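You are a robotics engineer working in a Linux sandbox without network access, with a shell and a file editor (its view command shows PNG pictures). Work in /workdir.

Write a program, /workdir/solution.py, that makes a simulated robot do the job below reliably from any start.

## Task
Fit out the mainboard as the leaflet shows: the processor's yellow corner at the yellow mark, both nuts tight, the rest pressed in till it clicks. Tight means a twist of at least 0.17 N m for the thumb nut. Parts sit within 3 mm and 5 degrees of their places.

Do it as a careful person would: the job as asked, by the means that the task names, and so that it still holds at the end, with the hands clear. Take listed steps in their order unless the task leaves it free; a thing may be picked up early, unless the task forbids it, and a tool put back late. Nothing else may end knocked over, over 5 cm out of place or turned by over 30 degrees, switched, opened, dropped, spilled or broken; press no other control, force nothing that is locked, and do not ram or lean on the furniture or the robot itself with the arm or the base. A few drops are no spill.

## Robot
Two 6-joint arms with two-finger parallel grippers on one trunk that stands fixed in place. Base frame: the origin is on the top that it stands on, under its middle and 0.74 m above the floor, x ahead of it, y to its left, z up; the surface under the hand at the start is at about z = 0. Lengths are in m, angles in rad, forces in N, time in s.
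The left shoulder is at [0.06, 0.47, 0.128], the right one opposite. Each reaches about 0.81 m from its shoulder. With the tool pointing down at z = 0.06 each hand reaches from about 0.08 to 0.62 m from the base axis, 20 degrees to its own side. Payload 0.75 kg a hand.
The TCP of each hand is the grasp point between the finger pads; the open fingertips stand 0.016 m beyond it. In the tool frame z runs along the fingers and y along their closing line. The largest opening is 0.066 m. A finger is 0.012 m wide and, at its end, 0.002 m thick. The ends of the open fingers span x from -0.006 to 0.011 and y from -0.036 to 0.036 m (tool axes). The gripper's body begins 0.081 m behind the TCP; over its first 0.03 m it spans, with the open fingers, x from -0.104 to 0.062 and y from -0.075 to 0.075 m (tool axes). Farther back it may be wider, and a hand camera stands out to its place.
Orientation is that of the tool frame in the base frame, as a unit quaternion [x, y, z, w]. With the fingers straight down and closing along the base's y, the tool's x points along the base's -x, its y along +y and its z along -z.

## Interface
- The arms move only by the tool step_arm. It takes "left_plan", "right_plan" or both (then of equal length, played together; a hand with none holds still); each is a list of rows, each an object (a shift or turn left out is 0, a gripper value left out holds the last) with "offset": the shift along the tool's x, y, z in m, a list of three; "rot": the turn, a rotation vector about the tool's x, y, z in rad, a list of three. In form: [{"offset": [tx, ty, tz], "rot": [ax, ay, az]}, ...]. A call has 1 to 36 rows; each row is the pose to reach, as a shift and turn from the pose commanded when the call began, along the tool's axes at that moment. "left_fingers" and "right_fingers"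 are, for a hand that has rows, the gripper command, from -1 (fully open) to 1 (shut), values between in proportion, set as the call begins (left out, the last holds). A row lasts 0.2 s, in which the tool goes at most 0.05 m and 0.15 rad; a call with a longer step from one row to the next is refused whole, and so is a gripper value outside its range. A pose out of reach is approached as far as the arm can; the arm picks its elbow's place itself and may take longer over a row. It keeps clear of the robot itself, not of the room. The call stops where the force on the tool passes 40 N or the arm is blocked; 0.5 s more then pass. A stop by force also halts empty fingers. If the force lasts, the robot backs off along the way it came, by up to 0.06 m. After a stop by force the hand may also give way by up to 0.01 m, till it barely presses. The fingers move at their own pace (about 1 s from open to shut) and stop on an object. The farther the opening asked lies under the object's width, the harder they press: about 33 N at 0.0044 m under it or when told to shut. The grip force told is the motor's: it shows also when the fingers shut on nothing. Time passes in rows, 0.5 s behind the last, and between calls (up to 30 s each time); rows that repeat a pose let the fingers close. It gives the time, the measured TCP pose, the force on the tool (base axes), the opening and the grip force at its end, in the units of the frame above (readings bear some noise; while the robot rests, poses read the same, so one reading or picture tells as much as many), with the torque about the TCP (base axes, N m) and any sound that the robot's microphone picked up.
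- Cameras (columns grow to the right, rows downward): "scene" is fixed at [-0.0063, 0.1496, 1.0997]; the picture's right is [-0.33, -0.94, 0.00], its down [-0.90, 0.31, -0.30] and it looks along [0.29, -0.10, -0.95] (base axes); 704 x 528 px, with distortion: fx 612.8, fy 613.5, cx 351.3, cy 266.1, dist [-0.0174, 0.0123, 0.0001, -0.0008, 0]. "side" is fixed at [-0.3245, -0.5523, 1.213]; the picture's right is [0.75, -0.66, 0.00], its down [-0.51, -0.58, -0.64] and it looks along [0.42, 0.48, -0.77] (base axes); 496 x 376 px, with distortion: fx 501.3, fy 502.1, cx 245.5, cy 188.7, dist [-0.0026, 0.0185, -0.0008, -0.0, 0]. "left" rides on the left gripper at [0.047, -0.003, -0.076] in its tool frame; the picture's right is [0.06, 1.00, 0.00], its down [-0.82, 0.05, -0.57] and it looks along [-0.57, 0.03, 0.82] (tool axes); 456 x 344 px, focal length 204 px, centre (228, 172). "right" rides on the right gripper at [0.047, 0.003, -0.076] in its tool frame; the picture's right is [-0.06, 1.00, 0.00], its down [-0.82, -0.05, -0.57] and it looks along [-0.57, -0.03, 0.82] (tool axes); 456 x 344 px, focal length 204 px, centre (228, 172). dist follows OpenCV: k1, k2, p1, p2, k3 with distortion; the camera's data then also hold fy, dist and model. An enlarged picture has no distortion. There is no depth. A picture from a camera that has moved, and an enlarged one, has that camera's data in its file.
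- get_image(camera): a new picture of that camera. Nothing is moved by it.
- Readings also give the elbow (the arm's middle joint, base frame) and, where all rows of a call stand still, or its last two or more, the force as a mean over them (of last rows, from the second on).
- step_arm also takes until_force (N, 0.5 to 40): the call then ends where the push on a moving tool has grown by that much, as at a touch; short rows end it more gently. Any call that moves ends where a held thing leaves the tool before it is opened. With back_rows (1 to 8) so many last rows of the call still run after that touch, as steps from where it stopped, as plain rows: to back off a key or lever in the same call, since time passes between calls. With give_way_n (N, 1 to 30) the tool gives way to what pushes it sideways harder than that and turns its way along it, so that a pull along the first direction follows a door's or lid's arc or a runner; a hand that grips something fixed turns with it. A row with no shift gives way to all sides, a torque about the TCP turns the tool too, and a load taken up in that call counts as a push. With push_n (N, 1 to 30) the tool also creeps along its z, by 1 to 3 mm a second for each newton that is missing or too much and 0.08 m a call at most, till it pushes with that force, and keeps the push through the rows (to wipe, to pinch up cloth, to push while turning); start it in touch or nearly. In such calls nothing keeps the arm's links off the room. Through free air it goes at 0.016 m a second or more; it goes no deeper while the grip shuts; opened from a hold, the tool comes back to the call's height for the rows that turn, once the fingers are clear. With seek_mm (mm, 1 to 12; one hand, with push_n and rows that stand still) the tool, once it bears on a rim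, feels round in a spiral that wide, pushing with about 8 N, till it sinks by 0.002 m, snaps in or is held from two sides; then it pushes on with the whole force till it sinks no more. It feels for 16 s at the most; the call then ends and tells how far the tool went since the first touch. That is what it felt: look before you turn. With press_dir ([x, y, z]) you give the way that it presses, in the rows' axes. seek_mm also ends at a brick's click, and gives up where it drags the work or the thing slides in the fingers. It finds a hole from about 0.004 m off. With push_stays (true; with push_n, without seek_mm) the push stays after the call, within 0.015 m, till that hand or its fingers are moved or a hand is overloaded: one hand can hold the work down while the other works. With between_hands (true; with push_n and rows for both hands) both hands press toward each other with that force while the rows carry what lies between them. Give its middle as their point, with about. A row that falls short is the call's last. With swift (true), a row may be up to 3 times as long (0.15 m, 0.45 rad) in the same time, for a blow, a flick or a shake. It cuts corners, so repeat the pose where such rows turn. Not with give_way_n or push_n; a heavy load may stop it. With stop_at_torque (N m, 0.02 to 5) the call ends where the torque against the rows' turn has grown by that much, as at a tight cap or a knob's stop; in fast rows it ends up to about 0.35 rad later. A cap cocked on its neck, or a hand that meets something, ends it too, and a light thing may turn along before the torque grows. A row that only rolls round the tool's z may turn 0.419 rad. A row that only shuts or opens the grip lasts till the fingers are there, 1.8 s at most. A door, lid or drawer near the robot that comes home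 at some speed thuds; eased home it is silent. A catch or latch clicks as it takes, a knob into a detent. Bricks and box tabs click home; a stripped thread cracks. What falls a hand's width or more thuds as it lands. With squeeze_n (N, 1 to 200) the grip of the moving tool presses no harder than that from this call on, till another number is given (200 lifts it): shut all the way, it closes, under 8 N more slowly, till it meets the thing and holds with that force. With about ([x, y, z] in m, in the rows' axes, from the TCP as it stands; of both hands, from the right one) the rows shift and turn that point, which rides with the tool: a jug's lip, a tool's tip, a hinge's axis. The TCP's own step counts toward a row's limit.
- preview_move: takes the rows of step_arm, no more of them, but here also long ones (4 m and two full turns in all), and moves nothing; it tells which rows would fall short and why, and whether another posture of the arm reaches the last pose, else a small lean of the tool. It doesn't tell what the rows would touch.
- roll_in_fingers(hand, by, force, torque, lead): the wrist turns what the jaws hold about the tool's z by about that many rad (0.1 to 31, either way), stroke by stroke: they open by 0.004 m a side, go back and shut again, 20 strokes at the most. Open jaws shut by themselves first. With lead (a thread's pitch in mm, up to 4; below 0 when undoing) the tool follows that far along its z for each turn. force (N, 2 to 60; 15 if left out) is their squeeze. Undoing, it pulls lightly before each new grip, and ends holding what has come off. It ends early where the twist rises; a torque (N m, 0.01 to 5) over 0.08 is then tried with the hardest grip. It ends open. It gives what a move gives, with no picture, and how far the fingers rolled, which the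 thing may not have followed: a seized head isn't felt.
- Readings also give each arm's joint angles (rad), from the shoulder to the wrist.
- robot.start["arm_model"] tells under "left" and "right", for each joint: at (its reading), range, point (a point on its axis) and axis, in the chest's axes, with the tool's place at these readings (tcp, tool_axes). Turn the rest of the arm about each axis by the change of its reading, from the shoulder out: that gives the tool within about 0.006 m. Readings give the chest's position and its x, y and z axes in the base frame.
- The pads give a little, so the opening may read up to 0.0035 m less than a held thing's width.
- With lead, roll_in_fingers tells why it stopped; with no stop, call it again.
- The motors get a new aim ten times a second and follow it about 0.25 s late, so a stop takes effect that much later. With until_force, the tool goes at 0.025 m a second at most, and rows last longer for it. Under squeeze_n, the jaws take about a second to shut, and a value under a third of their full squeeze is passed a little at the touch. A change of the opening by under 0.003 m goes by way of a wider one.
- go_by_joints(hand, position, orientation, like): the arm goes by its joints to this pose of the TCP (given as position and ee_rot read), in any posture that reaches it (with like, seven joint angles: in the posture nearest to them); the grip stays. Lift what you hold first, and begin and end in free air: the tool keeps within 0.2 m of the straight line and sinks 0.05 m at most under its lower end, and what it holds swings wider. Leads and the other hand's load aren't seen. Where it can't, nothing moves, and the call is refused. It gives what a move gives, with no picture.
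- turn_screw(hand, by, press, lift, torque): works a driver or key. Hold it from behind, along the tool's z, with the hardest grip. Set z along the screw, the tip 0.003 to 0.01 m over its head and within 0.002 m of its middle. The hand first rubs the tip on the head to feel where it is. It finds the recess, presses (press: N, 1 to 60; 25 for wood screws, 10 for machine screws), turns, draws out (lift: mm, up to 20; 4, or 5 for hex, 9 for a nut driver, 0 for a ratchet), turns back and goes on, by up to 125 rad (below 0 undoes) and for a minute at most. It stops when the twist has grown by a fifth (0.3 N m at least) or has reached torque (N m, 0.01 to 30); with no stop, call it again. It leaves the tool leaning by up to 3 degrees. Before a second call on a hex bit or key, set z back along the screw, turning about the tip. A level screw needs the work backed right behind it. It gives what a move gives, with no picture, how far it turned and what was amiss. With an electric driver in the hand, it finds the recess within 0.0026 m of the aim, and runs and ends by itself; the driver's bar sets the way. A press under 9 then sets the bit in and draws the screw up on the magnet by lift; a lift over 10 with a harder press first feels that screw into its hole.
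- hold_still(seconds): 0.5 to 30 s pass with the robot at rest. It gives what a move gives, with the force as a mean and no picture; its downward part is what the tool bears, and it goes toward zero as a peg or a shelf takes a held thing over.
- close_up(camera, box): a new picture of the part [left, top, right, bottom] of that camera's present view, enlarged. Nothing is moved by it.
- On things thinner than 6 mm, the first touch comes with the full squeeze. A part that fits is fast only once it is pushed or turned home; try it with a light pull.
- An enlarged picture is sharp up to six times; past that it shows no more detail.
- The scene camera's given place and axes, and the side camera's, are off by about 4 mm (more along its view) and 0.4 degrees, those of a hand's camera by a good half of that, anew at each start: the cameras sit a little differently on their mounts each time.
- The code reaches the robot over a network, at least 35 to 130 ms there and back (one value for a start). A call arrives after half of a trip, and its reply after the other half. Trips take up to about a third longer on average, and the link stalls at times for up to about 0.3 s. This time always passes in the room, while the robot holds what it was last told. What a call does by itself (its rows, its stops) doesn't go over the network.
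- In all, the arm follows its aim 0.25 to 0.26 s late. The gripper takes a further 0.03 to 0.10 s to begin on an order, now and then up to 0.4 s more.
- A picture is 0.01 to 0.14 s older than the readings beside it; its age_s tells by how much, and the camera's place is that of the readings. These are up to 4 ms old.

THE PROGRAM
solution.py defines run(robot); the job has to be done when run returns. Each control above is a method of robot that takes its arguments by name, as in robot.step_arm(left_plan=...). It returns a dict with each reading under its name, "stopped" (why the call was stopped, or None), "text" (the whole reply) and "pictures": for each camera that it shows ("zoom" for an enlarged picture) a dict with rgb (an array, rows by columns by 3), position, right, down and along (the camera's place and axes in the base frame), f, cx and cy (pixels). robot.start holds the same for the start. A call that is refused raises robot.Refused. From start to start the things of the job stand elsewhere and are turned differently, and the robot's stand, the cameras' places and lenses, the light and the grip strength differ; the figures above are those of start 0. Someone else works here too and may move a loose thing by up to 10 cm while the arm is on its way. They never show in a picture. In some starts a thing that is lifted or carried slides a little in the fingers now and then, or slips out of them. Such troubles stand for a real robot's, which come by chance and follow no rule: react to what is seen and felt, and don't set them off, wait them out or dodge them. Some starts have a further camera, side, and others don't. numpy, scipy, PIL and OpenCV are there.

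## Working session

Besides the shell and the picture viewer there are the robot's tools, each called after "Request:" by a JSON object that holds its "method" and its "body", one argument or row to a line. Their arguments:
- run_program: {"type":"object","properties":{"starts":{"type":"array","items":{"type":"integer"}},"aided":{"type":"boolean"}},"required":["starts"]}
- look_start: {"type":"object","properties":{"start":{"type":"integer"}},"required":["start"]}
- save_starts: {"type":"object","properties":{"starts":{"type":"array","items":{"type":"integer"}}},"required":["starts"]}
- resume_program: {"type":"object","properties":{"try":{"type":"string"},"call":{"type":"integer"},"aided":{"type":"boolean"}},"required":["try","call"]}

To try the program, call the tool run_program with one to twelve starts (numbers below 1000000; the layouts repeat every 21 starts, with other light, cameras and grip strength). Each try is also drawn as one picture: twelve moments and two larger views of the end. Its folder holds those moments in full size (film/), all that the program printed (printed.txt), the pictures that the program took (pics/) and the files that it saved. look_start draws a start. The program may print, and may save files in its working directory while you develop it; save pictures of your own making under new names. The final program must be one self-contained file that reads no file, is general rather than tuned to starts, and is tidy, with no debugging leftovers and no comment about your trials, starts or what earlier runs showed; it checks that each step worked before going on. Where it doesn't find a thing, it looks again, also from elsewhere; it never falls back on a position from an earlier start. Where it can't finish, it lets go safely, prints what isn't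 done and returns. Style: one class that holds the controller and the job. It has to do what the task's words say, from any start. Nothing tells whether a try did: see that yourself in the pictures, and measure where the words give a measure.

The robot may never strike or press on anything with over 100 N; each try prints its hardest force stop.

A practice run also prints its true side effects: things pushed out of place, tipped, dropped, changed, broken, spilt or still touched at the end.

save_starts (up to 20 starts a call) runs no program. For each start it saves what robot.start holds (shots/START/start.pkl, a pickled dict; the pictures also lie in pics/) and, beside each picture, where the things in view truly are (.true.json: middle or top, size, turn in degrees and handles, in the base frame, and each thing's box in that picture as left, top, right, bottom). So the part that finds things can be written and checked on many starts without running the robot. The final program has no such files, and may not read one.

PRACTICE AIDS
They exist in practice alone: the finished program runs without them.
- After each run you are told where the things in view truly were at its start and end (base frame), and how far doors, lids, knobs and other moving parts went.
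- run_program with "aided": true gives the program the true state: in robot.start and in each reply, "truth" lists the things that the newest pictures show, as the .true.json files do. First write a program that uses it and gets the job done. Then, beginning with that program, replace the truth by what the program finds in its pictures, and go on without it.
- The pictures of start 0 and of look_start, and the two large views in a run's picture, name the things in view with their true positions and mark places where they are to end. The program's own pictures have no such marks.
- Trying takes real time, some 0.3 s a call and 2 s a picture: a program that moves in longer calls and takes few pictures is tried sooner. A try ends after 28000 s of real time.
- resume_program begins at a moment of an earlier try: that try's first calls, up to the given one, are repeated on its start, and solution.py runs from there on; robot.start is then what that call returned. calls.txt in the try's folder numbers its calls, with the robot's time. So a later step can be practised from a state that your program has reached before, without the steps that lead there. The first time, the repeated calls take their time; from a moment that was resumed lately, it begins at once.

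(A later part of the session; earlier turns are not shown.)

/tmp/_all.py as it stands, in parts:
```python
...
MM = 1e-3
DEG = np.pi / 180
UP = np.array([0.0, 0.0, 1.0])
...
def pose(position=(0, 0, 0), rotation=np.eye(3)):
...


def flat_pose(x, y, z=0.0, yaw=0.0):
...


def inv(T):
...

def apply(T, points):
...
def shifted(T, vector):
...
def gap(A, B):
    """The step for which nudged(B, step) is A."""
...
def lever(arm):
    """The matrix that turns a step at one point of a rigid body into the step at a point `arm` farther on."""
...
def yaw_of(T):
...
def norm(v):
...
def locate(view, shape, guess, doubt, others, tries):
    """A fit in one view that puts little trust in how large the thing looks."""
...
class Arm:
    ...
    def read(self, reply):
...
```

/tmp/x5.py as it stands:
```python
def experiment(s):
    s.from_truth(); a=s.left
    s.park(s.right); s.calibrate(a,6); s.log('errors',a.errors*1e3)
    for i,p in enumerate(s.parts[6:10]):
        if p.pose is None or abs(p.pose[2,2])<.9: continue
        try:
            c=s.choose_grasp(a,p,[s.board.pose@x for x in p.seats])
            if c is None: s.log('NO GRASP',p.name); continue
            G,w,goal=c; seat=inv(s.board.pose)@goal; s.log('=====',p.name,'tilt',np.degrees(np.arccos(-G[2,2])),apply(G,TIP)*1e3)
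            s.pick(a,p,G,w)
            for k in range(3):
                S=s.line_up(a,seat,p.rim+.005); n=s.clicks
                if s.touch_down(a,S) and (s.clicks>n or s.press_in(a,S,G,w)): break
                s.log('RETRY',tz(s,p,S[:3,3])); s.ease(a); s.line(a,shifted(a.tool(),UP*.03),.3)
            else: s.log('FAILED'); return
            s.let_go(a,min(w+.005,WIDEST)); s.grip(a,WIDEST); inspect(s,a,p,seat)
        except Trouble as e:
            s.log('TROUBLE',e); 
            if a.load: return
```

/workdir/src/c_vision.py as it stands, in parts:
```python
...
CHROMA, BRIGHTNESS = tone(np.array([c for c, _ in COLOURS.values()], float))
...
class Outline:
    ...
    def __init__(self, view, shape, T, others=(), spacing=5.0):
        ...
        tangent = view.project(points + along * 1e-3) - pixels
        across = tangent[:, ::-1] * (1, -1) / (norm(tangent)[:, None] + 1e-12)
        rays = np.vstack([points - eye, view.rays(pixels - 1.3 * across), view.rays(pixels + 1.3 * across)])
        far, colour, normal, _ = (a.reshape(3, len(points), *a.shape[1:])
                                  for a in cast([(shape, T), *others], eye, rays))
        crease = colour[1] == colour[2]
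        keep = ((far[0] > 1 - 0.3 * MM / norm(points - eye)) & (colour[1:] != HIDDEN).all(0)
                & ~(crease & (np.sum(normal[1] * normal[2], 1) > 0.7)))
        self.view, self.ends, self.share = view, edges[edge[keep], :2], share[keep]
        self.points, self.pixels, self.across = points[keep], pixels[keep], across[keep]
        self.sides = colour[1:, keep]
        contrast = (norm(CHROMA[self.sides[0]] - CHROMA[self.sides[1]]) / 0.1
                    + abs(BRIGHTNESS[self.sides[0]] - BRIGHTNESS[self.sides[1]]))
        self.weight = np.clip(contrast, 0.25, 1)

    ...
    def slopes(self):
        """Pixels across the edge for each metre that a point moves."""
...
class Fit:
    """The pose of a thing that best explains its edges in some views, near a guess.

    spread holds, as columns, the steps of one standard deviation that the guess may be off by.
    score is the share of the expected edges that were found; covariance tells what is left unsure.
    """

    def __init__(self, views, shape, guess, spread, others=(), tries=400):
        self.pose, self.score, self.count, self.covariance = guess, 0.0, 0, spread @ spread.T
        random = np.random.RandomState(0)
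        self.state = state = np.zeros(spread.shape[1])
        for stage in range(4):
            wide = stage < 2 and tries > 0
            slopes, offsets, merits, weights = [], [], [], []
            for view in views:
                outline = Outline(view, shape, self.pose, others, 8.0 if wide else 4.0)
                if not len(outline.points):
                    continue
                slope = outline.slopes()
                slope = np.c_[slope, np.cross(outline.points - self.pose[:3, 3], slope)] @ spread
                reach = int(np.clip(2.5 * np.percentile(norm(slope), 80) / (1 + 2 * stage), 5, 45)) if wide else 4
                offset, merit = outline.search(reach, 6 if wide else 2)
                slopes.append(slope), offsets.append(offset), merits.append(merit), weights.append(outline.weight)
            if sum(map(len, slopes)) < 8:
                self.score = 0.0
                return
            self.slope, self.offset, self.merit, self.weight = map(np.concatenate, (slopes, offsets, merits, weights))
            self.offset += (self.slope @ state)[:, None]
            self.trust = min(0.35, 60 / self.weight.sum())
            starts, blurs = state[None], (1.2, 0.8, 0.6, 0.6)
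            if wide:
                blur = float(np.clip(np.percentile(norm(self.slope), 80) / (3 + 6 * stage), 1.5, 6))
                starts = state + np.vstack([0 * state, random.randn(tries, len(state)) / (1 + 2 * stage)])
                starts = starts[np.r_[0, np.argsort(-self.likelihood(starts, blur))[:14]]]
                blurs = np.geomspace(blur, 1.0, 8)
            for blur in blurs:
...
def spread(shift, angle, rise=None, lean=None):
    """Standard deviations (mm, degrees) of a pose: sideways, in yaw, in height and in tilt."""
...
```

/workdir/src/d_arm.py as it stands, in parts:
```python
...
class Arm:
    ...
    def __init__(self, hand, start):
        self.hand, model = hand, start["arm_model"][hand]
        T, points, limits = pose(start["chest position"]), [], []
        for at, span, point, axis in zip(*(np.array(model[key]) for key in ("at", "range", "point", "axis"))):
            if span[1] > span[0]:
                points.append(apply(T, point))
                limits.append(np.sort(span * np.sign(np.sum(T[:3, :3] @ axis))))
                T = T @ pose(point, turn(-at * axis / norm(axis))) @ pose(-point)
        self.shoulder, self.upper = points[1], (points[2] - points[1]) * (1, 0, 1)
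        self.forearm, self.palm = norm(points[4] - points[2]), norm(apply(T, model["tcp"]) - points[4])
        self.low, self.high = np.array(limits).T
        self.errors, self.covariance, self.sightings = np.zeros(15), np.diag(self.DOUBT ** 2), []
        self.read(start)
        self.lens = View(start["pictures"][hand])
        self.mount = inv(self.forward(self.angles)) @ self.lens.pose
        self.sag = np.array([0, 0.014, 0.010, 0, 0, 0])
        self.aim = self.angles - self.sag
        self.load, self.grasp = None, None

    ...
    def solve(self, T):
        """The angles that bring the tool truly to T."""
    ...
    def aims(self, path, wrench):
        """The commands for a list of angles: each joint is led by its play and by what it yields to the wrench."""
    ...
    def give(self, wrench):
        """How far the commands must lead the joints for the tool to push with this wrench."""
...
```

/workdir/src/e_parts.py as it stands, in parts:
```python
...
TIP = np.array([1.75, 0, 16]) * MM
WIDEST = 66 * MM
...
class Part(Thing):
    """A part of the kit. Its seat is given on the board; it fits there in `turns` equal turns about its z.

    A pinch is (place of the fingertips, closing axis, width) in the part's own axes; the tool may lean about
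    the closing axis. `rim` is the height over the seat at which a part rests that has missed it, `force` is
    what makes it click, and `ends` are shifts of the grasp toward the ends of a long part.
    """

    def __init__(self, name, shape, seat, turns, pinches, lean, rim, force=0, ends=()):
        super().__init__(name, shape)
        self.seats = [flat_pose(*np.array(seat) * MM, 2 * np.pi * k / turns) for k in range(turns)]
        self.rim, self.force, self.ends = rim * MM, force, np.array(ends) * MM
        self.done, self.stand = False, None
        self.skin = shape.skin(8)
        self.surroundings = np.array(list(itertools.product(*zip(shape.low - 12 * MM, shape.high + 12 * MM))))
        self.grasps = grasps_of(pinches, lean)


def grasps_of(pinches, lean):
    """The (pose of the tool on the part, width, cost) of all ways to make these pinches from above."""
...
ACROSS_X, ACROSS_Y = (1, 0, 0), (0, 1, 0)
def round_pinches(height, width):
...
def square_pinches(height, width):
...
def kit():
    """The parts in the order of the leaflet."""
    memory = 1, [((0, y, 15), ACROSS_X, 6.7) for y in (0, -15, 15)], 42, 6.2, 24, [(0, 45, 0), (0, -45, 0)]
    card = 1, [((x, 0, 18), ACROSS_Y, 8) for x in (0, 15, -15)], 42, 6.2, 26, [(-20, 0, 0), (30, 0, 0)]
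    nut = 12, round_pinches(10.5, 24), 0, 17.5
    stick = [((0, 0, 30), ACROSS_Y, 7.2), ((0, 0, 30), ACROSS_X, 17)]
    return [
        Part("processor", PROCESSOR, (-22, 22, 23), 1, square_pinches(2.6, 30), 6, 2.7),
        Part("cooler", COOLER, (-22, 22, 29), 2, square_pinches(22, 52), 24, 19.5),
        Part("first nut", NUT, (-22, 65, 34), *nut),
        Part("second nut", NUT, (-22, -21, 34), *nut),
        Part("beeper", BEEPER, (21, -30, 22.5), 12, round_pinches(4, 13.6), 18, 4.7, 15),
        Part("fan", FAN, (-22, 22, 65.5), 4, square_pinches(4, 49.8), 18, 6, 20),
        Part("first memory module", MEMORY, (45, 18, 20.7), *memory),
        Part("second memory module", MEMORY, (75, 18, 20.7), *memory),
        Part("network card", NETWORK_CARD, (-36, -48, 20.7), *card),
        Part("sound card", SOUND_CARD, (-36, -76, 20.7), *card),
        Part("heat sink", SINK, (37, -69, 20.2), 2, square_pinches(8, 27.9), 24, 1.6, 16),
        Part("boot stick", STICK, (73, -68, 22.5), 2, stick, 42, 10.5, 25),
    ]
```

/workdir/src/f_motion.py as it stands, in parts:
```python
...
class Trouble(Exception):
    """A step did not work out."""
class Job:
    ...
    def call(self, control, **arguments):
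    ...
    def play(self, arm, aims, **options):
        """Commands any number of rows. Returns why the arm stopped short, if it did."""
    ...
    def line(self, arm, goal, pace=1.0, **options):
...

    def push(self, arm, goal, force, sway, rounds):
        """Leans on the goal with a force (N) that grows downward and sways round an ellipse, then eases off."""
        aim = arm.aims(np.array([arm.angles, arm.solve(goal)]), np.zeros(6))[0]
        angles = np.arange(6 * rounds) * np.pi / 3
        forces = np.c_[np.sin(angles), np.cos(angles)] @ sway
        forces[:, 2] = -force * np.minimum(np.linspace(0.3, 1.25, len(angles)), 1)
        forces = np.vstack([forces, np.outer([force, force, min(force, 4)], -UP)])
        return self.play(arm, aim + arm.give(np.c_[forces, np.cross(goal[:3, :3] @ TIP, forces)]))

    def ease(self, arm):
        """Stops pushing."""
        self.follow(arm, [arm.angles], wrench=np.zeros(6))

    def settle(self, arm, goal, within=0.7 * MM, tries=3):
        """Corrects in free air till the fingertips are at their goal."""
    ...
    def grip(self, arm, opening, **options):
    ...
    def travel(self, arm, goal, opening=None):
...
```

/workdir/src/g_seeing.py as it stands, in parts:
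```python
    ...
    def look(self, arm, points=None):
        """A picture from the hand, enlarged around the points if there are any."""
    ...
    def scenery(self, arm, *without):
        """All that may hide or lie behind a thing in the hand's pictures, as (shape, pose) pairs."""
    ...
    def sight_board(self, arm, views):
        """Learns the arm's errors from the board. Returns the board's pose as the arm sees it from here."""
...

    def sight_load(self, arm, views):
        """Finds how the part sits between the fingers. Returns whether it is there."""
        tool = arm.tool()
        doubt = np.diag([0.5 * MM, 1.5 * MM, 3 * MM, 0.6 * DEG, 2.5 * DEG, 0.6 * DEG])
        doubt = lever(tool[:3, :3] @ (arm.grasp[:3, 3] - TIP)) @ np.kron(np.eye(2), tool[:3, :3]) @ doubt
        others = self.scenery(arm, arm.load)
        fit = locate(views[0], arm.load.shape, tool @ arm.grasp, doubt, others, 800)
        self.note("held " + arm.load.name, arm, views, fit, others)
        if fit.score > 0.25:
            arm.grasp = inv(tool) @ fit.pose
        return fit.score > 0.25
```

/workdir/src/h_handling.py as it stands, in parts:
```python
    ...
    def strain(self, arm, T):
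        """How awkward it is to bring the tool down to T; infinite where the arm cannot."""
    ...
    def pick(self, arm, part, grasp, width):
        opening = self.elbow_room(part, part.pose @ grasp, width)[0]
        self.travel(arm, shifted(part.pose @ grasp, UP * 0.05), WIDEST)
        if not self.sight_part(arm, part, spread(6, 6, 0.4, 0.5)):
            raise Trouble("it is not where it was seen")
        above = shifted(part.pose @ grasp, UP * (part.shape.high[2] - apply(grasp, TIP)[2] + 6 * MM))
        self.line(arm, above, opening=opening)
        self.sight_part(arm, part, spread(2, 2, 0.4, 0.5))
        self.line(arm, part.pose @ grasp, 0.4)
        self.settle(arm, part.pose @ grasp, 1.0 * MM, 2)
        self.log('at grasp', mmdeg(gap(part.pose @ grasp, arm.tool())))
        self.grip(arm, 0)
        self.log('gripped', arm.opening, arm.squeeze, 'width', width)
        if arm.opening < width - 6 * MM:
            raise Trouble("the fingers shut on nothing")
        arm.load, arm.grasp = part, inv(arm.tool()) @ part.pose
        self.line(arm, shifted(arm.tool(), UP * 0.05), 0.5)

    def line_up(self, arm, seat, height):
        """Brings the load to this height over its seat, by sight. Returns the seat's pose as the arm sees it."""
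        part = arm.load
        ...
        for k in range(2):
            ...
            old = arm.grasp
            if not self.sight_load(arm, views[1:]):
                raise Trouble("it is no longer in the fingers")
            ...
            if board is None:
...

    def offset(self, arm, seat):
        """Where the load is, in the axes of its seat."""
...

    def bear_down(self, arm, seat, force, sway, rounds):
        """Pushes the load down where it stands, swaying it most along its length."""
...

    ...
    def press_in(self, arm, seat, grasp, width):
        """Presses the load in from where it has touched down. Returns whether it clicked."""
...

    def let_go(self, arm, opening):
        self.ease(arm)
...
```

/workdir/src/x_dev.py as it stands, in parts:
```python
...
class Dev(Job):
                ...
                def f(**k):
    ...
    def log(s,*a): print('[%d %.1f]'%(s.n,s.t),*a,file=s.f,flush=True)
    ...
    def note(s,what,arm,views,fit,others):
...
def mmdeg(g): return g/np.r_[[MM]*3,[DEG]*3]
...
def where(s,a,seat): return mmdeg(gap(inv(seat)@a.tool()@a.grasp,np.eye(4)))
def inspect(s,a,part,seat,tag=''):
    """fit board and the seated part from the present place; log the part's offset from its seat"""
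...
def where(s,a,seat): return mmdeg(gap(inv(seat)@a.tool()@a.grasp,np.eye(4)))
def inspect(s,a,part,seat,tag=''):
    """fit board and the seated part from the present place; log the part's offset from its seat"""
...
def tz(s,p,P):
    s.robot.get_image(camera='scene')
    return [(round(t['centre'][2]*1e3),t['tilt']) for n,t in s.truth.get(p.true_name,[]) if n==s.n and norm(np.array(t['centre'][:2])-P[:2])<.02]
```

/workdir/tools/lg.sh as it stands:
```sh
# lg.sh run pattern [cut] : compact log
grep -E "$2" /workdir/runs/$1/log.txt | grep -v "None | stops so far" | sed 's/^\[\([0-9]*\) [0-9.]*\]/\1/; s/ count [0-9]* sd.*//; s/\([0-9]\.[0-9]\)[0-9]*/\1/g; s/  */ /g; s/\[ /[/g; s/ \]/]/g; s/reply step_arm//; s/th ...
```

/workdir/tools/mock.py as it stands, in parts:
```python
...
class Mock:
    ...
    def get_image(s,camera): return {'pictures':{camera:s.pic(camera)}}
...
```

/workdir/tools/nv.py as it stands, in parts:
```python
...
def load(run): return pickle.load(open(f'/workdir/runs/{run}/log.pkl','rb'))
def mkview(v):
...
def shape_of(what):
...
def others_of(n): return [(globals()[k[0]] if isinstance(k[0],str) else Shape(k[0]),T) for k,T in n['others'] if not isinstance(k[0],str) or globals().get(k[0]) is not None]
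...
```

View /tmp/b.png

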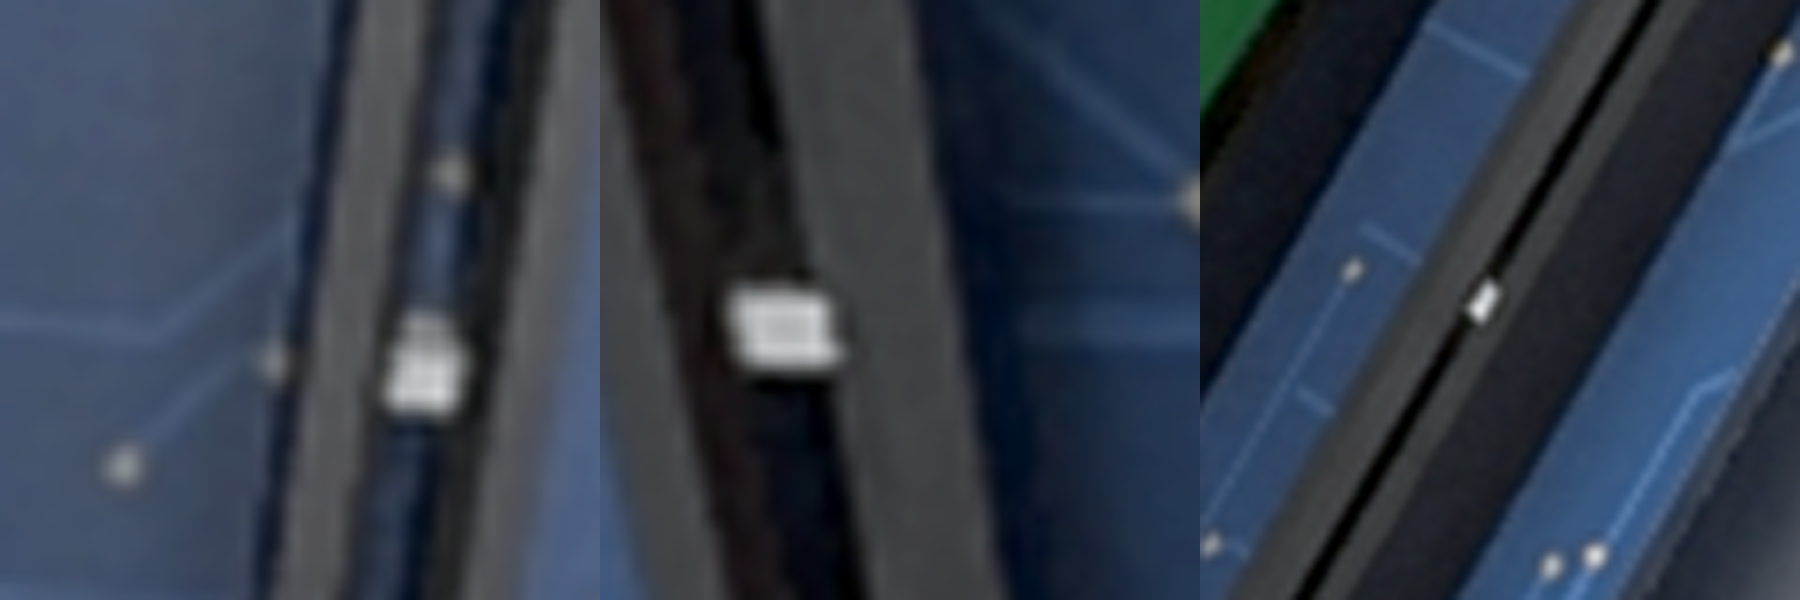

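```bash
cd /workdir && for r in 022_start16 022_start17 026_start16 026_start17; do echo "-- $r"; bash tools/lg.sh $r "grasp change|at grasp|====" 100 | head -12; done; python3 - <<'E'
exec(open('/workdir/tools/nv.py').read().split("if __name__")[0])
for run in ('022_start16','022_start17','026_start16'):
    L=load(run)
    for i,n in enumerate(L['notes']):
        if 'board' in n['what'] or 'seated' in n['what']: continue
        print(run[-2:],i,n['what'][:12],np.round(Rotation.from_matrix(n['pose'][:3,:3]).as_euler('ZYX',True)[::-1][:2],1),end=' | ')
    print()
E
C=3 W=640 python3 tools/nv.py 022_start17 7 8 10 026_start16 7 10 14
```

```text
-- 022_start16
20 ===== first memory module tilt 29.9
27 at grasp [0.8 -0.8 2.0 -0.3 -0.2 -0.1]
32 grasp change [-0.1 -0.0 -0.4 0.1 -0.4 -0.0]
38 grasp change [0.3 -0.0 -0.8 -0.1 0.9 -0.1]
68 ===== second memory module tilt 17.9
75 at grasp [-0.2 -0.5 1.5 -0.0 0.0 0.0]
80 grasp change [0.2 0.3 -1.1 -0.0 0.6 -0.0]
86 grasp change [-0.4 -0.1 0.2 -0.0 -1.1 -0.1]
120 ===== network card tilt 6.0
127 at grasp [-0.4 -0.5 0.4 -0.2 -0.0 -0.1]
132 grasp change [1.9 -0.3 -1.4 -0.4 3.4 -0.2]
138 grasp change [0.1 0.1 -0.5 -0.1 0.1 -0.0]
-- 022_start17
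20 ===== first memory module tilt 17.9
27 at grasp [-1.3 0.9 0.0 0.2 0.2 -0.0]
32 grasp change [0.6 -0.1 0.4 -0.0 1.1 -0.1]
37 grasp change [0.2 -0.0 -0.4 -0.0 0.1 -0.0]
68 ===== second memory module tilt 6.0
75 at grasp [0.2 0.6 -0.4 0.1 -0.0 0.2]
80 grasp change [0.0 -1.1 0.2 -0.0 0.0 0.0]
86 grasp change [-0.3 -0.1 0.0 -0.0 -0.8 -0.2]
114 ===== sound card tilt 0.0
121 at grasp [0.1 0.5 -1.9 -0.2 0.0 -0.0]
126 grasp change [-1.9 0.0 -0.0 0.3 -3.2 0.3]
131 grasp change [0.1 0.0 -0. -0.1 0.2 -0.0]
-- 026_start16
20 ===== first memory module tilt 29.9 [0. 0. 15.]
27 at grasp [0.0 1.7 -5.4 0.3 0.1 -0.0]
32 grasp change [0.4 -1.4 -2.1 -0.2 0.5 -0.0]
38 grasp change [0.1 0.1 0.1 -0.0 -0.0 -0.0]
48 grasp change [-0.1 0.1 1.3 -0.1 -1.7 0.0]
54 grasp change [0.1 0.1 -0.3 -0.1 0.1 -0.0]
67 grasp change [-0.0 0.1 0.0 -0.1 -0.2 -0.0]
73 grasp change [0.3 0.0 -0.0 -0.0 0.3 0.0]
-- 026_start17
20 ===== first memory module tilt 17.9 [0. 0. 15.]
27 at grasp [-0.0 -1.6 3.0 -0.2 -0.1 -0.0]
32 grasp change [0.8 0.5 -2.2 -0.0 1.1 -0.0]
36 grasp change [0.1 -0.0 -0.4 -0.0 -0.0 -0.0]
49 grasp change [-0.8 -0.1 0.3 -0.0 -2.4 -0.1]
53 grasp change [0.0 0.0 -0.3 -0.0 0.1 0.0]
67 grasp change [-1.1 0.0 0.6 -0. -2.5 -0.0]
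71 grasp change [0.1 -0.0 -0.5 -0.0 0.2 0.0]
16 6 first memory [-1.  -0.4] | 16 7 first memory [-1.4 -0.4] | 16 8 held first m [0.5 0.9] | 16 10 held first m [-0.8 -0.2] | 16 14 second memor [-0.5 -0.1] | 16 15 second memor [-1.4  0. ] | 16 16 held second  [0.9 1.1] | 16 18 held second  [ 0.7 -0.2] | 16 22 network card [0.1 0. ] | 16 23 network card [ 0.2 -0.1] | 16 24 held network [ 0.6 -1.8] | 16 26 held network [-0.5 -0.9] | 
17 6 first memory [-0.4  0.2] | 17 7 first memory [-0.8  0.2] | 17 8 held first m [-0.4  0.8] | 17 10 held first m [-0.3 -0.1] | 17 14 second memor [-0.2 -0.2] | 17 15 second memor [-0.4  0.2] | 17 16 held second  [2.  0.6] | 17 18 held second  [ 0.8 -0.2] | 17 22 sound card [-1.3  0.9] | 17 23 sound card [-1.  2.] | 17 24 held sound c [ 0.8 -1.8] | 17 26 held sound c [-0. -0.] | 
16 6 first memory [-0.5 -0.1] | 16 7 first memory [-1.2 -0.1] | 16 8 held first m [-0.2  1. ] | 16 10 held first m [-0.2  0.2] | 16 12 held first m [1.4 0.2] | 16 14 held first m [-0.6 -0.2] | 16 16 held first m [0.5 0. ] | 16 18 held first m [-0.4  0.3] | 
```

View /tmp/a.png

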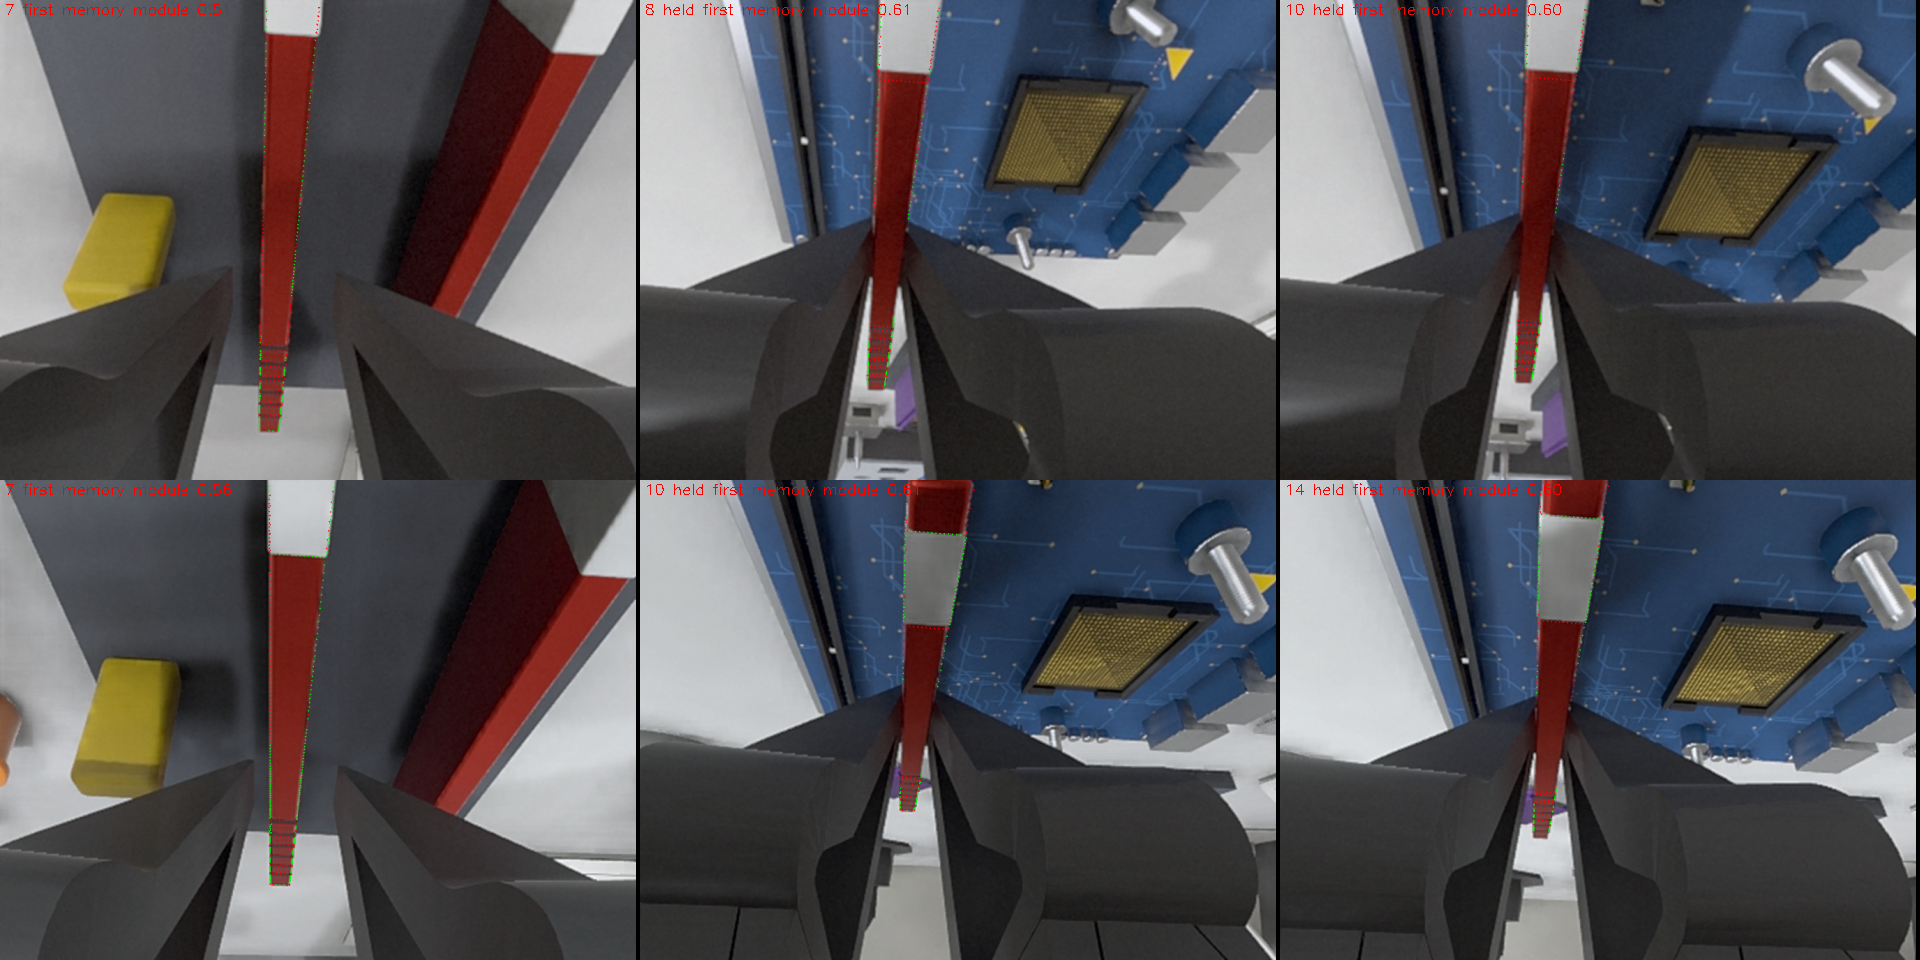

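```bash
cd /workdir && cp src/c_vision.py /tmp/c_old.py && python3 - <<'E'
p='src/c_vision.py'; s=open(p).read()
s=s.replace('''        self.view, self.ends, self.share = view, edges[edge[keep], :2], share[keep]
''','''        a, b = (shape.planes[edges[edge[keep], k], :3] @ T[:3, :3].T for k in (2, 3))
        self.view, self.outward = view, (a + b) / (1 + np.sum(a * b, 1, keepdims=True))
        self.ends, self.share = edges[edge[keep], :2], share[keep]
''')
s=s.replace('''    score is the share of the expected edges that were found; covariance tells what is left unsure.
    """
''','''    Two more unknowns let all solids be a little larger or smaller, and bright areas bleed into dark ones.
    score is the share of the expected edges that were found; covariance tells what is left unsure.
    """

    SWELL, BLEED = 0.2 * MM, 0.3
''')
s=s.replace('''        self.state = state = np.zeros(spread.shape[1])
''','''        spread = np.c_[spread, np.zeros((6, 2))]
        self.state = state = np.zeros(spread.shape[1])
''')
s=s.replace('''                slope = outline.slopes()
                slope = np.c_[slope, np.cross(outline.points - self.pose[:3, 3], slope)] @ spread
''','''                across = outline.slopes()
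                slope = np.c_[across, np.cross(outline.points - self.pose[:3, 3], across)] @ spread
                slope[:, -2] = self.SWELL * np.sum(across * outline.outward, 1)
                slope[:, -1] = self.BLEED * np.clip(np.subtract(*BRIGHTNESS[outline.sides]), -1, 1)
''')
s=s.replace("self.offset += (self.slope @ state)[:, None]","self.offset += (self.slope[:, :-2] @ state[:-2])[:, None]")
open(p,'w').write(s)
E
cat > /tmp/t2.py <<'E'
exec(open('/workdir/tools/nv.py').read().split("if __name__")[0])
names={'processor':('processor',3),'cooler':('processor cooler',21.25),'nut':('thumb nut',8),'beeper':('beeper',6.5),'fan':('cooler fan',7.5),'module':('memory module',18),'network card':('network card',28),'sound card':('sound card',28),'sink':('chip heat sink',8.5),'stick':('boot stick',23.5)}
R={}
for run in sys.argv[1:]:
    L=load(run)
    for i,n in enumerate(L['notes']):
        k=[k for k in names if n['what'].endswith(k)]
        if not k or n['score']<.25 or n['what'].startswith(('held','seated')): continue
        nm,h=names[k[0]]; c=apply(n['pose'],(0,0,h*MM))
        t=[t for m,t in L['truth'].get(nm,[]) if m==n['n'] and norm(np.array(t['centre'])-c)<.012]
        if not t: continue
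        t=t[0]; G=flat_pose(*n['pose'][:2,3],t['centre'][2]-h*MM,yaw_of(n['pose'])); v=mkview(n['views'][-1]); sh=shape_of(n['what'])
        D=lever(-UP*h*MM)@spread(2,2,3,2.5); out=[]
        for sw,bl in((1e-9,1e-9),(.2*MM,.3)):
            Fit.SWELL,Fit.BLEED=sw,bl; f=Fit([v],sh,G,D,others_of(n),300); e=Rotation.from_matrix(f.pose[:3,:3]).as_euler('ZYX',True)
            out+=[(apply(f.pose,(0,0,h*MM))[2]-t['centre'][2])*1e3,e[2],e[1],f.score]
        R.setdefault(k[0],[]).append(out+[f.state[-2]*.2,f.state[-1]*.3])
for k in R:
    a=np.array(R[k]); print('%-13s'%k,len(a),'dz rx ry score: old',a[:,:4].mean(0),a[:,:3].std(0),'new',a[:,4:8].mean(0),a[:,4:7].std(0),'swell,bleed',a[:,8:].mean(0))
E
OMP_NUM_THREADS=1 python3 /tmp/t2.py 022_start{4,12,16,17} 020_start{4,12,16} 017_start{4,9} 016_start{0,3}
```

```text
module        35 dz rx ry score: old [-0.02 -1.04  0.21  0.49] [1.56 0.73 0.37] new [-0.4  -0.43  0.37  0.52] [1.29 0.43 0.55] swell,bleed [0.09 0.32]
network card  10 dz rx ry score: old [ 0.52  0.13 -0.18  0.63] [0.58 0.54 0.77] new [-0.1   0.56 -0.56  0.72] [0.94 0.2  0.88] swell,bleed [ 0.27 -0.07]
sound card    4 dz rx ry score: old [0.95 0.47 1.04 0.66] [1.44 1.29 1.19] new [ 0.16 -0.15  0.9   0.72] [1.24 0.86 1.16] swell,bleed [0.3  0.17]
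processor     14 dz rx ry score: old [-1.19  0.82  0.55  0.64] [1.66 0.73 1.22] new [ 1.06 -0.38  0.97  0.7 ] [2.17 0.73 1.12] swell,bleed [-0.1   0.83]
cooler        14 dz rx ry score: old [-2.07 -0.71  0.19  0.47] [1.3  1.61 0.74] new [-1.41 -0.21  0.4   0.48] [1.63 1.13 0.75] swell,bleed [-0.14 -0.27]
beeper        10 dz rx ry score: old [-1.21 -0.24 -0.29  0.92] [1.77 0.29 0.23] new [-0.93 -0.34 -0.41  0.92] [1.72 0.25 0.29] swell,bleed [-0.01  0.13]
fan           11 dz rx ry score: old [-1.77  0.03 -0.14  0.61] [1.63 0.09 0.31] new [-1.95  0.03 -0.12  0.61] [1.65 0.08 0.28] swell,bleed [ 0.   -0.13]
sink          8 dz rx ry score: old [-0.04  0.28 -0.04  0.74] [0.63 0.17 0.15] new [ 0.06  0.34 -0.    0.75] [0.67 0.15 0.15] swell,bleed [-0.02  0.01]
stick         6 dz rx ry score: old [-0.36 -0.06  0.05  0.74] [1.03 0.15 0.67] new [-2.   -0.08 -0.38  0.77] [1.08 0.23 0.86] swell,bleed [0.09 0.16]
```

```bash
cd /workdir && python3 - <<'E'
exec(open('/workdir/tools/nv.py').read().split("if __name__")[0])
for run in ('026_start16','026_start17','022_start16'):
    L=load(run); prev=None
    for n,c,k,aim,ang,f,t in L['calls']:
        if prev is not None and 20<n<41: print(run[-2:],n,'daim',np.round((aim-prev[0])*1e3).astype(int),'dq',np.round((ang-prev[1])*1e3).astype(int),'q-aim',np.round((ang-aim)*1e3).astype(int))
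        prev=aim,ang
E
```

```text
16 21 daim [ -992   858 -1422  1587   144   783] dq [ -988   853 -1430  1564   146   783] q-aim [  0  18   9 -12   6  -4]
16 23 daim [ 14 -29  83  16 -61 -46] dq [ 12   1  64  17 -57 -32] q-aim [ -2  49 -11 -11  10  10]
16 25 daim [-10  32  55  -3 -60 -32] dq [ -7   5  79   3 -74 -40] q-aim [ 1 21 13 -5 -3  3]
16 26 daim [ 11  -7 -18  -2   6   9] dq [ 5 -2 -8 -4 10  0] q-aim [-5 26 23 -6  0 -6]
16 27 daim [-11   8  -4   1   0   1] dq [ -4   1 -24   0   9   5] q-aim [ 2 19  3 -8  9 -2]
16 28 daim [0 0 0 0 0 0] dq [ 0  0 -1  1  2 -2] q-aim [ 2 20  2 -7 12 -4]
16 29 daim [   4  -26 -164  -17  152   74] dq [   1   -8 -159  -21  153   80] q-aim [ -1  37   7 -10  13   2]
16 30 daim [  316 -1089  1785 -1063  -733  2351] dq [  324 -1127  1780 -1052  -734  2346] q-aim [ 6 -2  2  1 12 -4]
16 33 daim [  -7   87   34 -112  -77  133] dq [  -9  102   30 -118  -84  134] q-aim [ 4 12 -2 -4  5 -3]
16 34 daim [ 12 -24   1   4   5  -6] dq [11 -5  1 -4  5  6] q-aim [  3  31  -2 -12   5   9]
16 35 daim [-11  -3   1   3   1  -5] dq [-9 -5  1 11 -2 -2] q-aim [ 5 29 -2 -4  2 12]
16 36 daim [12  0 -2 -3  2 -2] dq [ 4 -1  1  3  2 -6] q-aim [-3 27  1  2  3  8]
16 39 daim [-4  4 -3  2  1 -3] dq [-1 -1  1  1 -2 -7] q-aim [ 0 23  6  0 -1  5]
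16 40 daim [  3  33  16 -30 -23  45] dq [  6  16   9 -38 -12  46] q-aim [ 3  6 -1 -7 10  5]
17 21 daim [-1203   761 -1512  1401  -271    38] dq [-1196   763 -1489  1379  -259    32] q-aim [ 1 15 22 -5  3 -4]
17 23 daim [ 18   8  53  10 -65 -14] dq [ 14   7  44   7 -71  -5] q-aim [-3 13 13 -9 -4  5]
17 25 daim [-12  18  55   4 -67 -20] dq [ -4  24  44   9 -59 -26] q-aim [ 5 19  3 -4  4 -2]
17 26 daim [  0 -21   3  -2  -2  10] dq [  0  -4  16  -1 -10   8] q-aim [ 5 36 15 -3 -4 -4]
17 27 daim [ -1   3 -14   0   4  -8] dq [ 0  0  1 -1  2 -2] q-aim [ 5 33 30 -4 -6  2]
17 28 daim [0 0 0 0 0 0] dq [  0   1 -11   0   7   2] q-aim [ 5 34 18 -4  1  4]
17 29 daim [   5  -21 -137  -10  150   49] dq [   0   -9 -134  -10  149   38] q-aim [ 0 46 21 -5  0 -7]
17 30 daim [   91 -1129  1695  -454  -680  1603] dq [   86 -1153  1675  -446  -674  1608] q-aim [-5 22  2  3  6 -2]
17 33 daim [   6   92   69  -62 -131   64] dq [  13   80   71  -76 -132   79] q-aim [  2  10   4 -11   4  13]
17 34 daim [-13 -21  -8   7   2 -14] dq [ -9  -6   0  18   1 -23] q-aim [ 6 24 11  0  3  4]
17 37 daim [12 21  2 -6 -2 14] dq [  4   8   0 -14  -1  21] q-aim [-3 12 10 -8  4 11]
17 38 daim [ -7 -21  -1   5   0 -12] dq [ -2  -7  -2  18   0 -24] q-aim [ 3 25  9  5  4 -1]
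17 39 daim [ 4 19  5 -6  0 14] dq [  0   2   1 -19  -3  26] q-aim [-2  8  5 -8  1 11]
17 40 daim [  1 -10  -3   5   2 -13] dq [  3   1  -1  13   8 -23] q-aim [ 1 19  8  0  7  0]
16 21 daim [ -991   862 -1440  1583   163   790] dq [ -990   837 -1402  1559   142   781] q-aim [ -2  -2  54  -9 -17 -15]
16 23 daim [ 20   7  59   7 -55 -45] dq [ 18  29   8   6 -29 -22] q-aim [ -4  20   3 -11   9   9]
16 25 daim [-11 -12  56   2 -59 -29] dq [ -6   6  68   5 -68 -40] q-aim [ 1 38 14 -8  1 -2]
16 26 daim [ 6 -5  4 -1 -2  8] dq [ 0 -6  5  0 -6  3] q-aim [-5 37 15 -7 -3 -8]
16 27 daim [ 0 -2  2  0  2 -6] dq [ 0 -2  4 -2  6 -1] q-aim [-5 37 17 -9  1 -2]
16 28 daim [0 0 0 0 0 0] dq [ 1  0 -8  0  3  1] q-aim [ -5  37   9 -10   3  -1]
16 29 daim [  -1   -1 -179  -19  153   80] dq [   1  -10 -169  -17  154   74] q-aim [-3 28 19 -8  5 -8]
16 30 daim [  310 -1090  1795 -1039  -745  2333] dq [  316 -1119  1773 -1014  -734  2320] q-aim [  3  -2  -3  16  16 -21]
16 33 daim [-21  72  49 -75 -89  81] dq [ -16   86   52  -99 -101  108] q-aim [ 8 13  0 -8  4  6]
16 34 daim [  8 -24  -9  11   6 -18] dq [  0  -8  -1  10   0 -10] q-aim [ 0 29  9 -9 -2 15]
16 35 daim [ 0 -2  2  5  4 -6] dq [ 0 -6  0  2  0 -4] q-aim [  0  25   7 -12  -6  17]
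16 36 daim [ 1 14 -1  4  4 -5] dq [ 1 -1  2 -2 11 -1] q-aim [  0  10  10 -18   0  20]
16 39 daim [ 13   8  17 -45  -8  60] dq [  5   3   6 -15  -4  23] q-aim [ -7   5  -1  12   5 -17]
16 40 daim [ 2 -7  1 -8 -1  9] dq [ 10  -1   3 -20   1  26] q-aim [ 1 11  1  1  7  0]
```

```bash
cd /workdir
python3 - <<'E'
p='src/e_parts.py'; s=open(p).read()
s=s.replace('''is the height over the seat at which a part rests that has missed it, `force` is
    what makes it click, and `ends` are shifts of the grasp toward the ends of a long part.''','''is the height over the seat at which a part rests that has missed it, and `force`
    is what makes it click. `thumbs` are pinches at which the fingertips can press on its top.''')
s=s.replace("force=0, ends=()):","force=0, thumbs=()):").replace("self.rim, self.force, self.ends = rim * MM, force, np.array(ends) * MM","self.rim, self.force = rim * MM, force")
s=s.replace("        self.grasps = grasps_of(pinches, lean)\n","        self.grasps, self.thumbs = grasps_of(pinches, lean), grasps_of(thumbs, 6)\n")
a=s.index("    memory = 1,"); b=s.index("    nut = 12")
s=s[:a]+'''    memory = 1, [((0, y, 20), ACROSS_X, 6.7) for y in (0, -15, 15)], 42, 6.2, 30, [((0, 0, 36), ACROSS_Y, 66)]
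    card = 1, [((x, 0, 27), ACROSS_Y, 8) for x in (0, 15, -15)], 42, 6.2, 33, [((0, 0, 50), ACROSS_X, 66)]
'''+s[b:]
s=s.replace("18, 4.7, 15)","18, 4.7, 15, round_pinches(13, 4))").replace("18, 6, 20)","18, 6, 24, square_pinches(15, 46))").replace("24, 1.6, 16)","24, 1.6, 18, [((0, 0, 17), ACROSS_Y, 16)])").replace("42, 10.5, 25)","42, 10.5, 28, [((0, 0, 47), ACROSS_X, 9)])")
open(p,'w').write(s)

p='src/f_motion.py'; s=open(p).read()
a=s.index('    def push(self'); b=s.index('    def ease(')
s=s[:a]+'''    def push(self, arm, goal, force, sway):
        """Leans on the goal with a downward force (N), which sways once round an ellipse to overcome friction."""
        aim = arm.aims(np.array([arm.angles, arm.solve(goal)]), np.zeros(6))[0]
        angles = np.arange(6) * np.pi / 3
        forces = np.vstack([np.c_[np.sin(angles), np.cos(angles)] @ sway, np.zeros((2, 3))]) - force * UP
        return self.play(arm, aim + arm.give(np.c_[forces, np.cross(goal[:3, :3] @ TIP, forces)]))

'''+s[b:]
open(p,'w').write(s)

p='src/g_seeing.py'; s=open(p).read()
a=s.index('    def sight_load(')
s=s[:a]+'''    def sight_load(self, arm, view):
        """Finds how the part sits between the fingers; it is taken to have slid only where that shows clearly."""
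        tool, others = arm.tool(), self.scenery(arm, arm.load)
        axes = lever(tool[:3, :3] @ (arm.grasp[:3, 3] - TIP)) @ np.kron(np.eye(2), tool[:3, :3])
        firm, loose = (locate(view, arm.load.shape, tool @ arm.grasp, axes * doubt * np.repeat((MM, DEG), 3), others, 800)
                       for doubt in ((0.5, 1.2, 1.2, 0.5, 0.15, 0.6), (3, 1.2, 4, 1, 4, 1)))
        fit = loose if loose.score > firm.score + 0.05 or arm.jolted else firm
        self.note("held " + arm.load.name, arm, [view], fit, others)
        self.log('  firm %.2f loose %.2f' % (firm.score, loose.score), mmdeg(gap(inv(tool) @ loose.pose, inv(tool) @ firm.pose)))
        if fit.score > 0.25:
            arm.grasp, arm.jolted = inv(tool) @ fit.pose, False
        return fit.score > 0.25
'''
open(p,'w').write(s)
p='src/d_arm.py'; s=open(p).read()
s=s.replace("self.load, self.grasp = None, None","self.load, self.grasp, self.jolted = None, None, False"); open(p,'w').write(s)

p='src/h_handling.py'; s=open(p).read()
s=s.replace("spread(6, 6, 0.4, 0.5)","spread(6, 6, 0.4, 0.1)").replace("spread(2, 2, 0.4, 0.5)","spread(2, 2, 0.4, 0.1)").replace("views[1:]):","views[1]):")
a=s.index('    def bear_down('); b=s.index('    def let_go(')
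s=s[:a]+'''    def press_in(self, arm, seat):
        """Presses the load in from where it has touched down, till it clicks. Returns whether it has entered."""
        part, clicks, top = arm.load, self.clicks, self.offset(arm, seat)[2]
        size = (part.shape.high - part.shape.low)[:2]
        sway = seat[:3, :2].T * np.maximum(size / size.max(), 0.4)[:, None] * np.clip(size.max() / 0.025, 1.5, 4)
        arm.jolted = True
        for force in np.linspace(5, part.force, 1 + int(np.ceil((part.force - 5) / 7))):
            here = arm.tool() @ arm.grasp
            stopped = self.push(arm, pose(here[:3, 3] - UP * MM, seat[:3, :3]) @ inv(arm.grasp), force, sway)
            miss = self.offset(arm, seat)
            self.log('  bear', force, where(self, arm, seat), arm.force, tz(self, part, seat[:3, 3]))
            entered = miss[2] < max(top - 1.2 * MM, part.rim - 2.5 * MM) and abs(miss[:2]).max() < 3 * MM
            if self.clicks > clicks or stopped or miss[2] < -2 * MM or (force > 17 and not entered):
                break
        self.ease(arm)
        return entered or self.clicks > clicks

    def press_home(self, arm, part, seat):
        """Presses on the part's top with both fingertips, which also levels it. Returns whether it went home."""
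        thumbs, opening, _ = min(part.thumbs, key=lambda way: way[2] + self.strain(arm, part.pose @ way[0]))
        self.travel(arm, shifted(self.board.pose @ seat @ thumbs, UP * 0.03), opening)
        board = self.sight_board(arm, [self.look(arm)])
        if board is None:
            raise Trouble("the board is not where it was seen")
        goal, clicks = board @ seat @ thumbs, self.clicks
        self.line(arm, shifted(goal, UP * 9 * MM), 0.5)
        self.settle(arm, shifted(goal, UP * 9 * MM))
        self.line(arm, goal, 0.12, wrench=np.zeros(6))
        start = arm.tool()
        for force in np.linspace(8, part.force, 4):
            here = arm.tool()
            stopped = self.push(arm, pose(np.r_[start[:2, 3], here[2, 3] - MM], goal[:3, :3]), force, np.zeros((2, 3)))
            miss = gap(arm.tool(), goal)[:3]
            self.log('  thumbs', force, mmdeg(gap(arm.tool(), goal)), arm.force, tz(self, part, (board @ seat)[:3, 3]))
            if self.clicks > clicks or stopped or norm(miss[:2]) > 4 * MM:
                break
        self.ease(arm)
        self.line(arm, shifted(arm.tool(), UP * 0.04), 0.6)
        return self.clicks > clicks

'''+s[b:]
open(p,'w').write(s)
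p='src/x_dev.py'; s=open(p).read()
s=s.replace("    s.robot.get_image(camera='scene')\n    return [(round","    s.call('hold_still',seconds=.5); s.robot.get_image(camera='scene')\n    return [(round"); open(p,'w').write(s)
s=open('/tmp/x5.py').read()
s=s.replace("s.press_in(a,S,G,w)","s.press_in(a,S)").replace("s.grip(a,WIDEST); inspect(s,a,p,seat)","""s.grip(a,WIDEST); inspect(s,a,p,seat)
            if s.clicks==n: s.press_home(a,p,seat); inspect(s,a,p,seat)""")
open('/tmp/x5.py','w').write(s)
E
python3 tools/build.py src/x_dev.py /tmp/x5.py && bash /tmp/sum.sh 4 17 && tail -1 /tmp/mock4/log.txt
```

```text
1148 lines
4 first ram 12 second ram 0 network card 0
17 first ram 17
[105 130.3] SEATED  network card [-0.   -0.    0.   -0.4   0.66  0.29] []
```

```bash
cd /workdir && tail -8 /tmp/mock17/log.txt | cut -c1-200
```

```text
[65 74.2] grasp change [-0.  0. -0. -0. -0. -0.]
[65 74.2] fit 19 board score 0.80 count 99 sd [0.2 0.2 0.2 0.2 0.2 0.2]
[65 74.2] off [-0.01 -0.01  0.   -0.    0.    0.  ]
[66 75.2] off [-0.01 -0.01  0.   -0.    0.    0.  ]
[67 76.4] touch [-0.  -0.   3.7 -0.   0.  -0. ] [0 0 0]
[70 79.1]   bear 5.0 [ 1.06 -5.92 -2.76 -1.09 -0.45  0.18] [0 0 0] []
[73 80.6] RETRY []
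[75 83.2] FAILED
```

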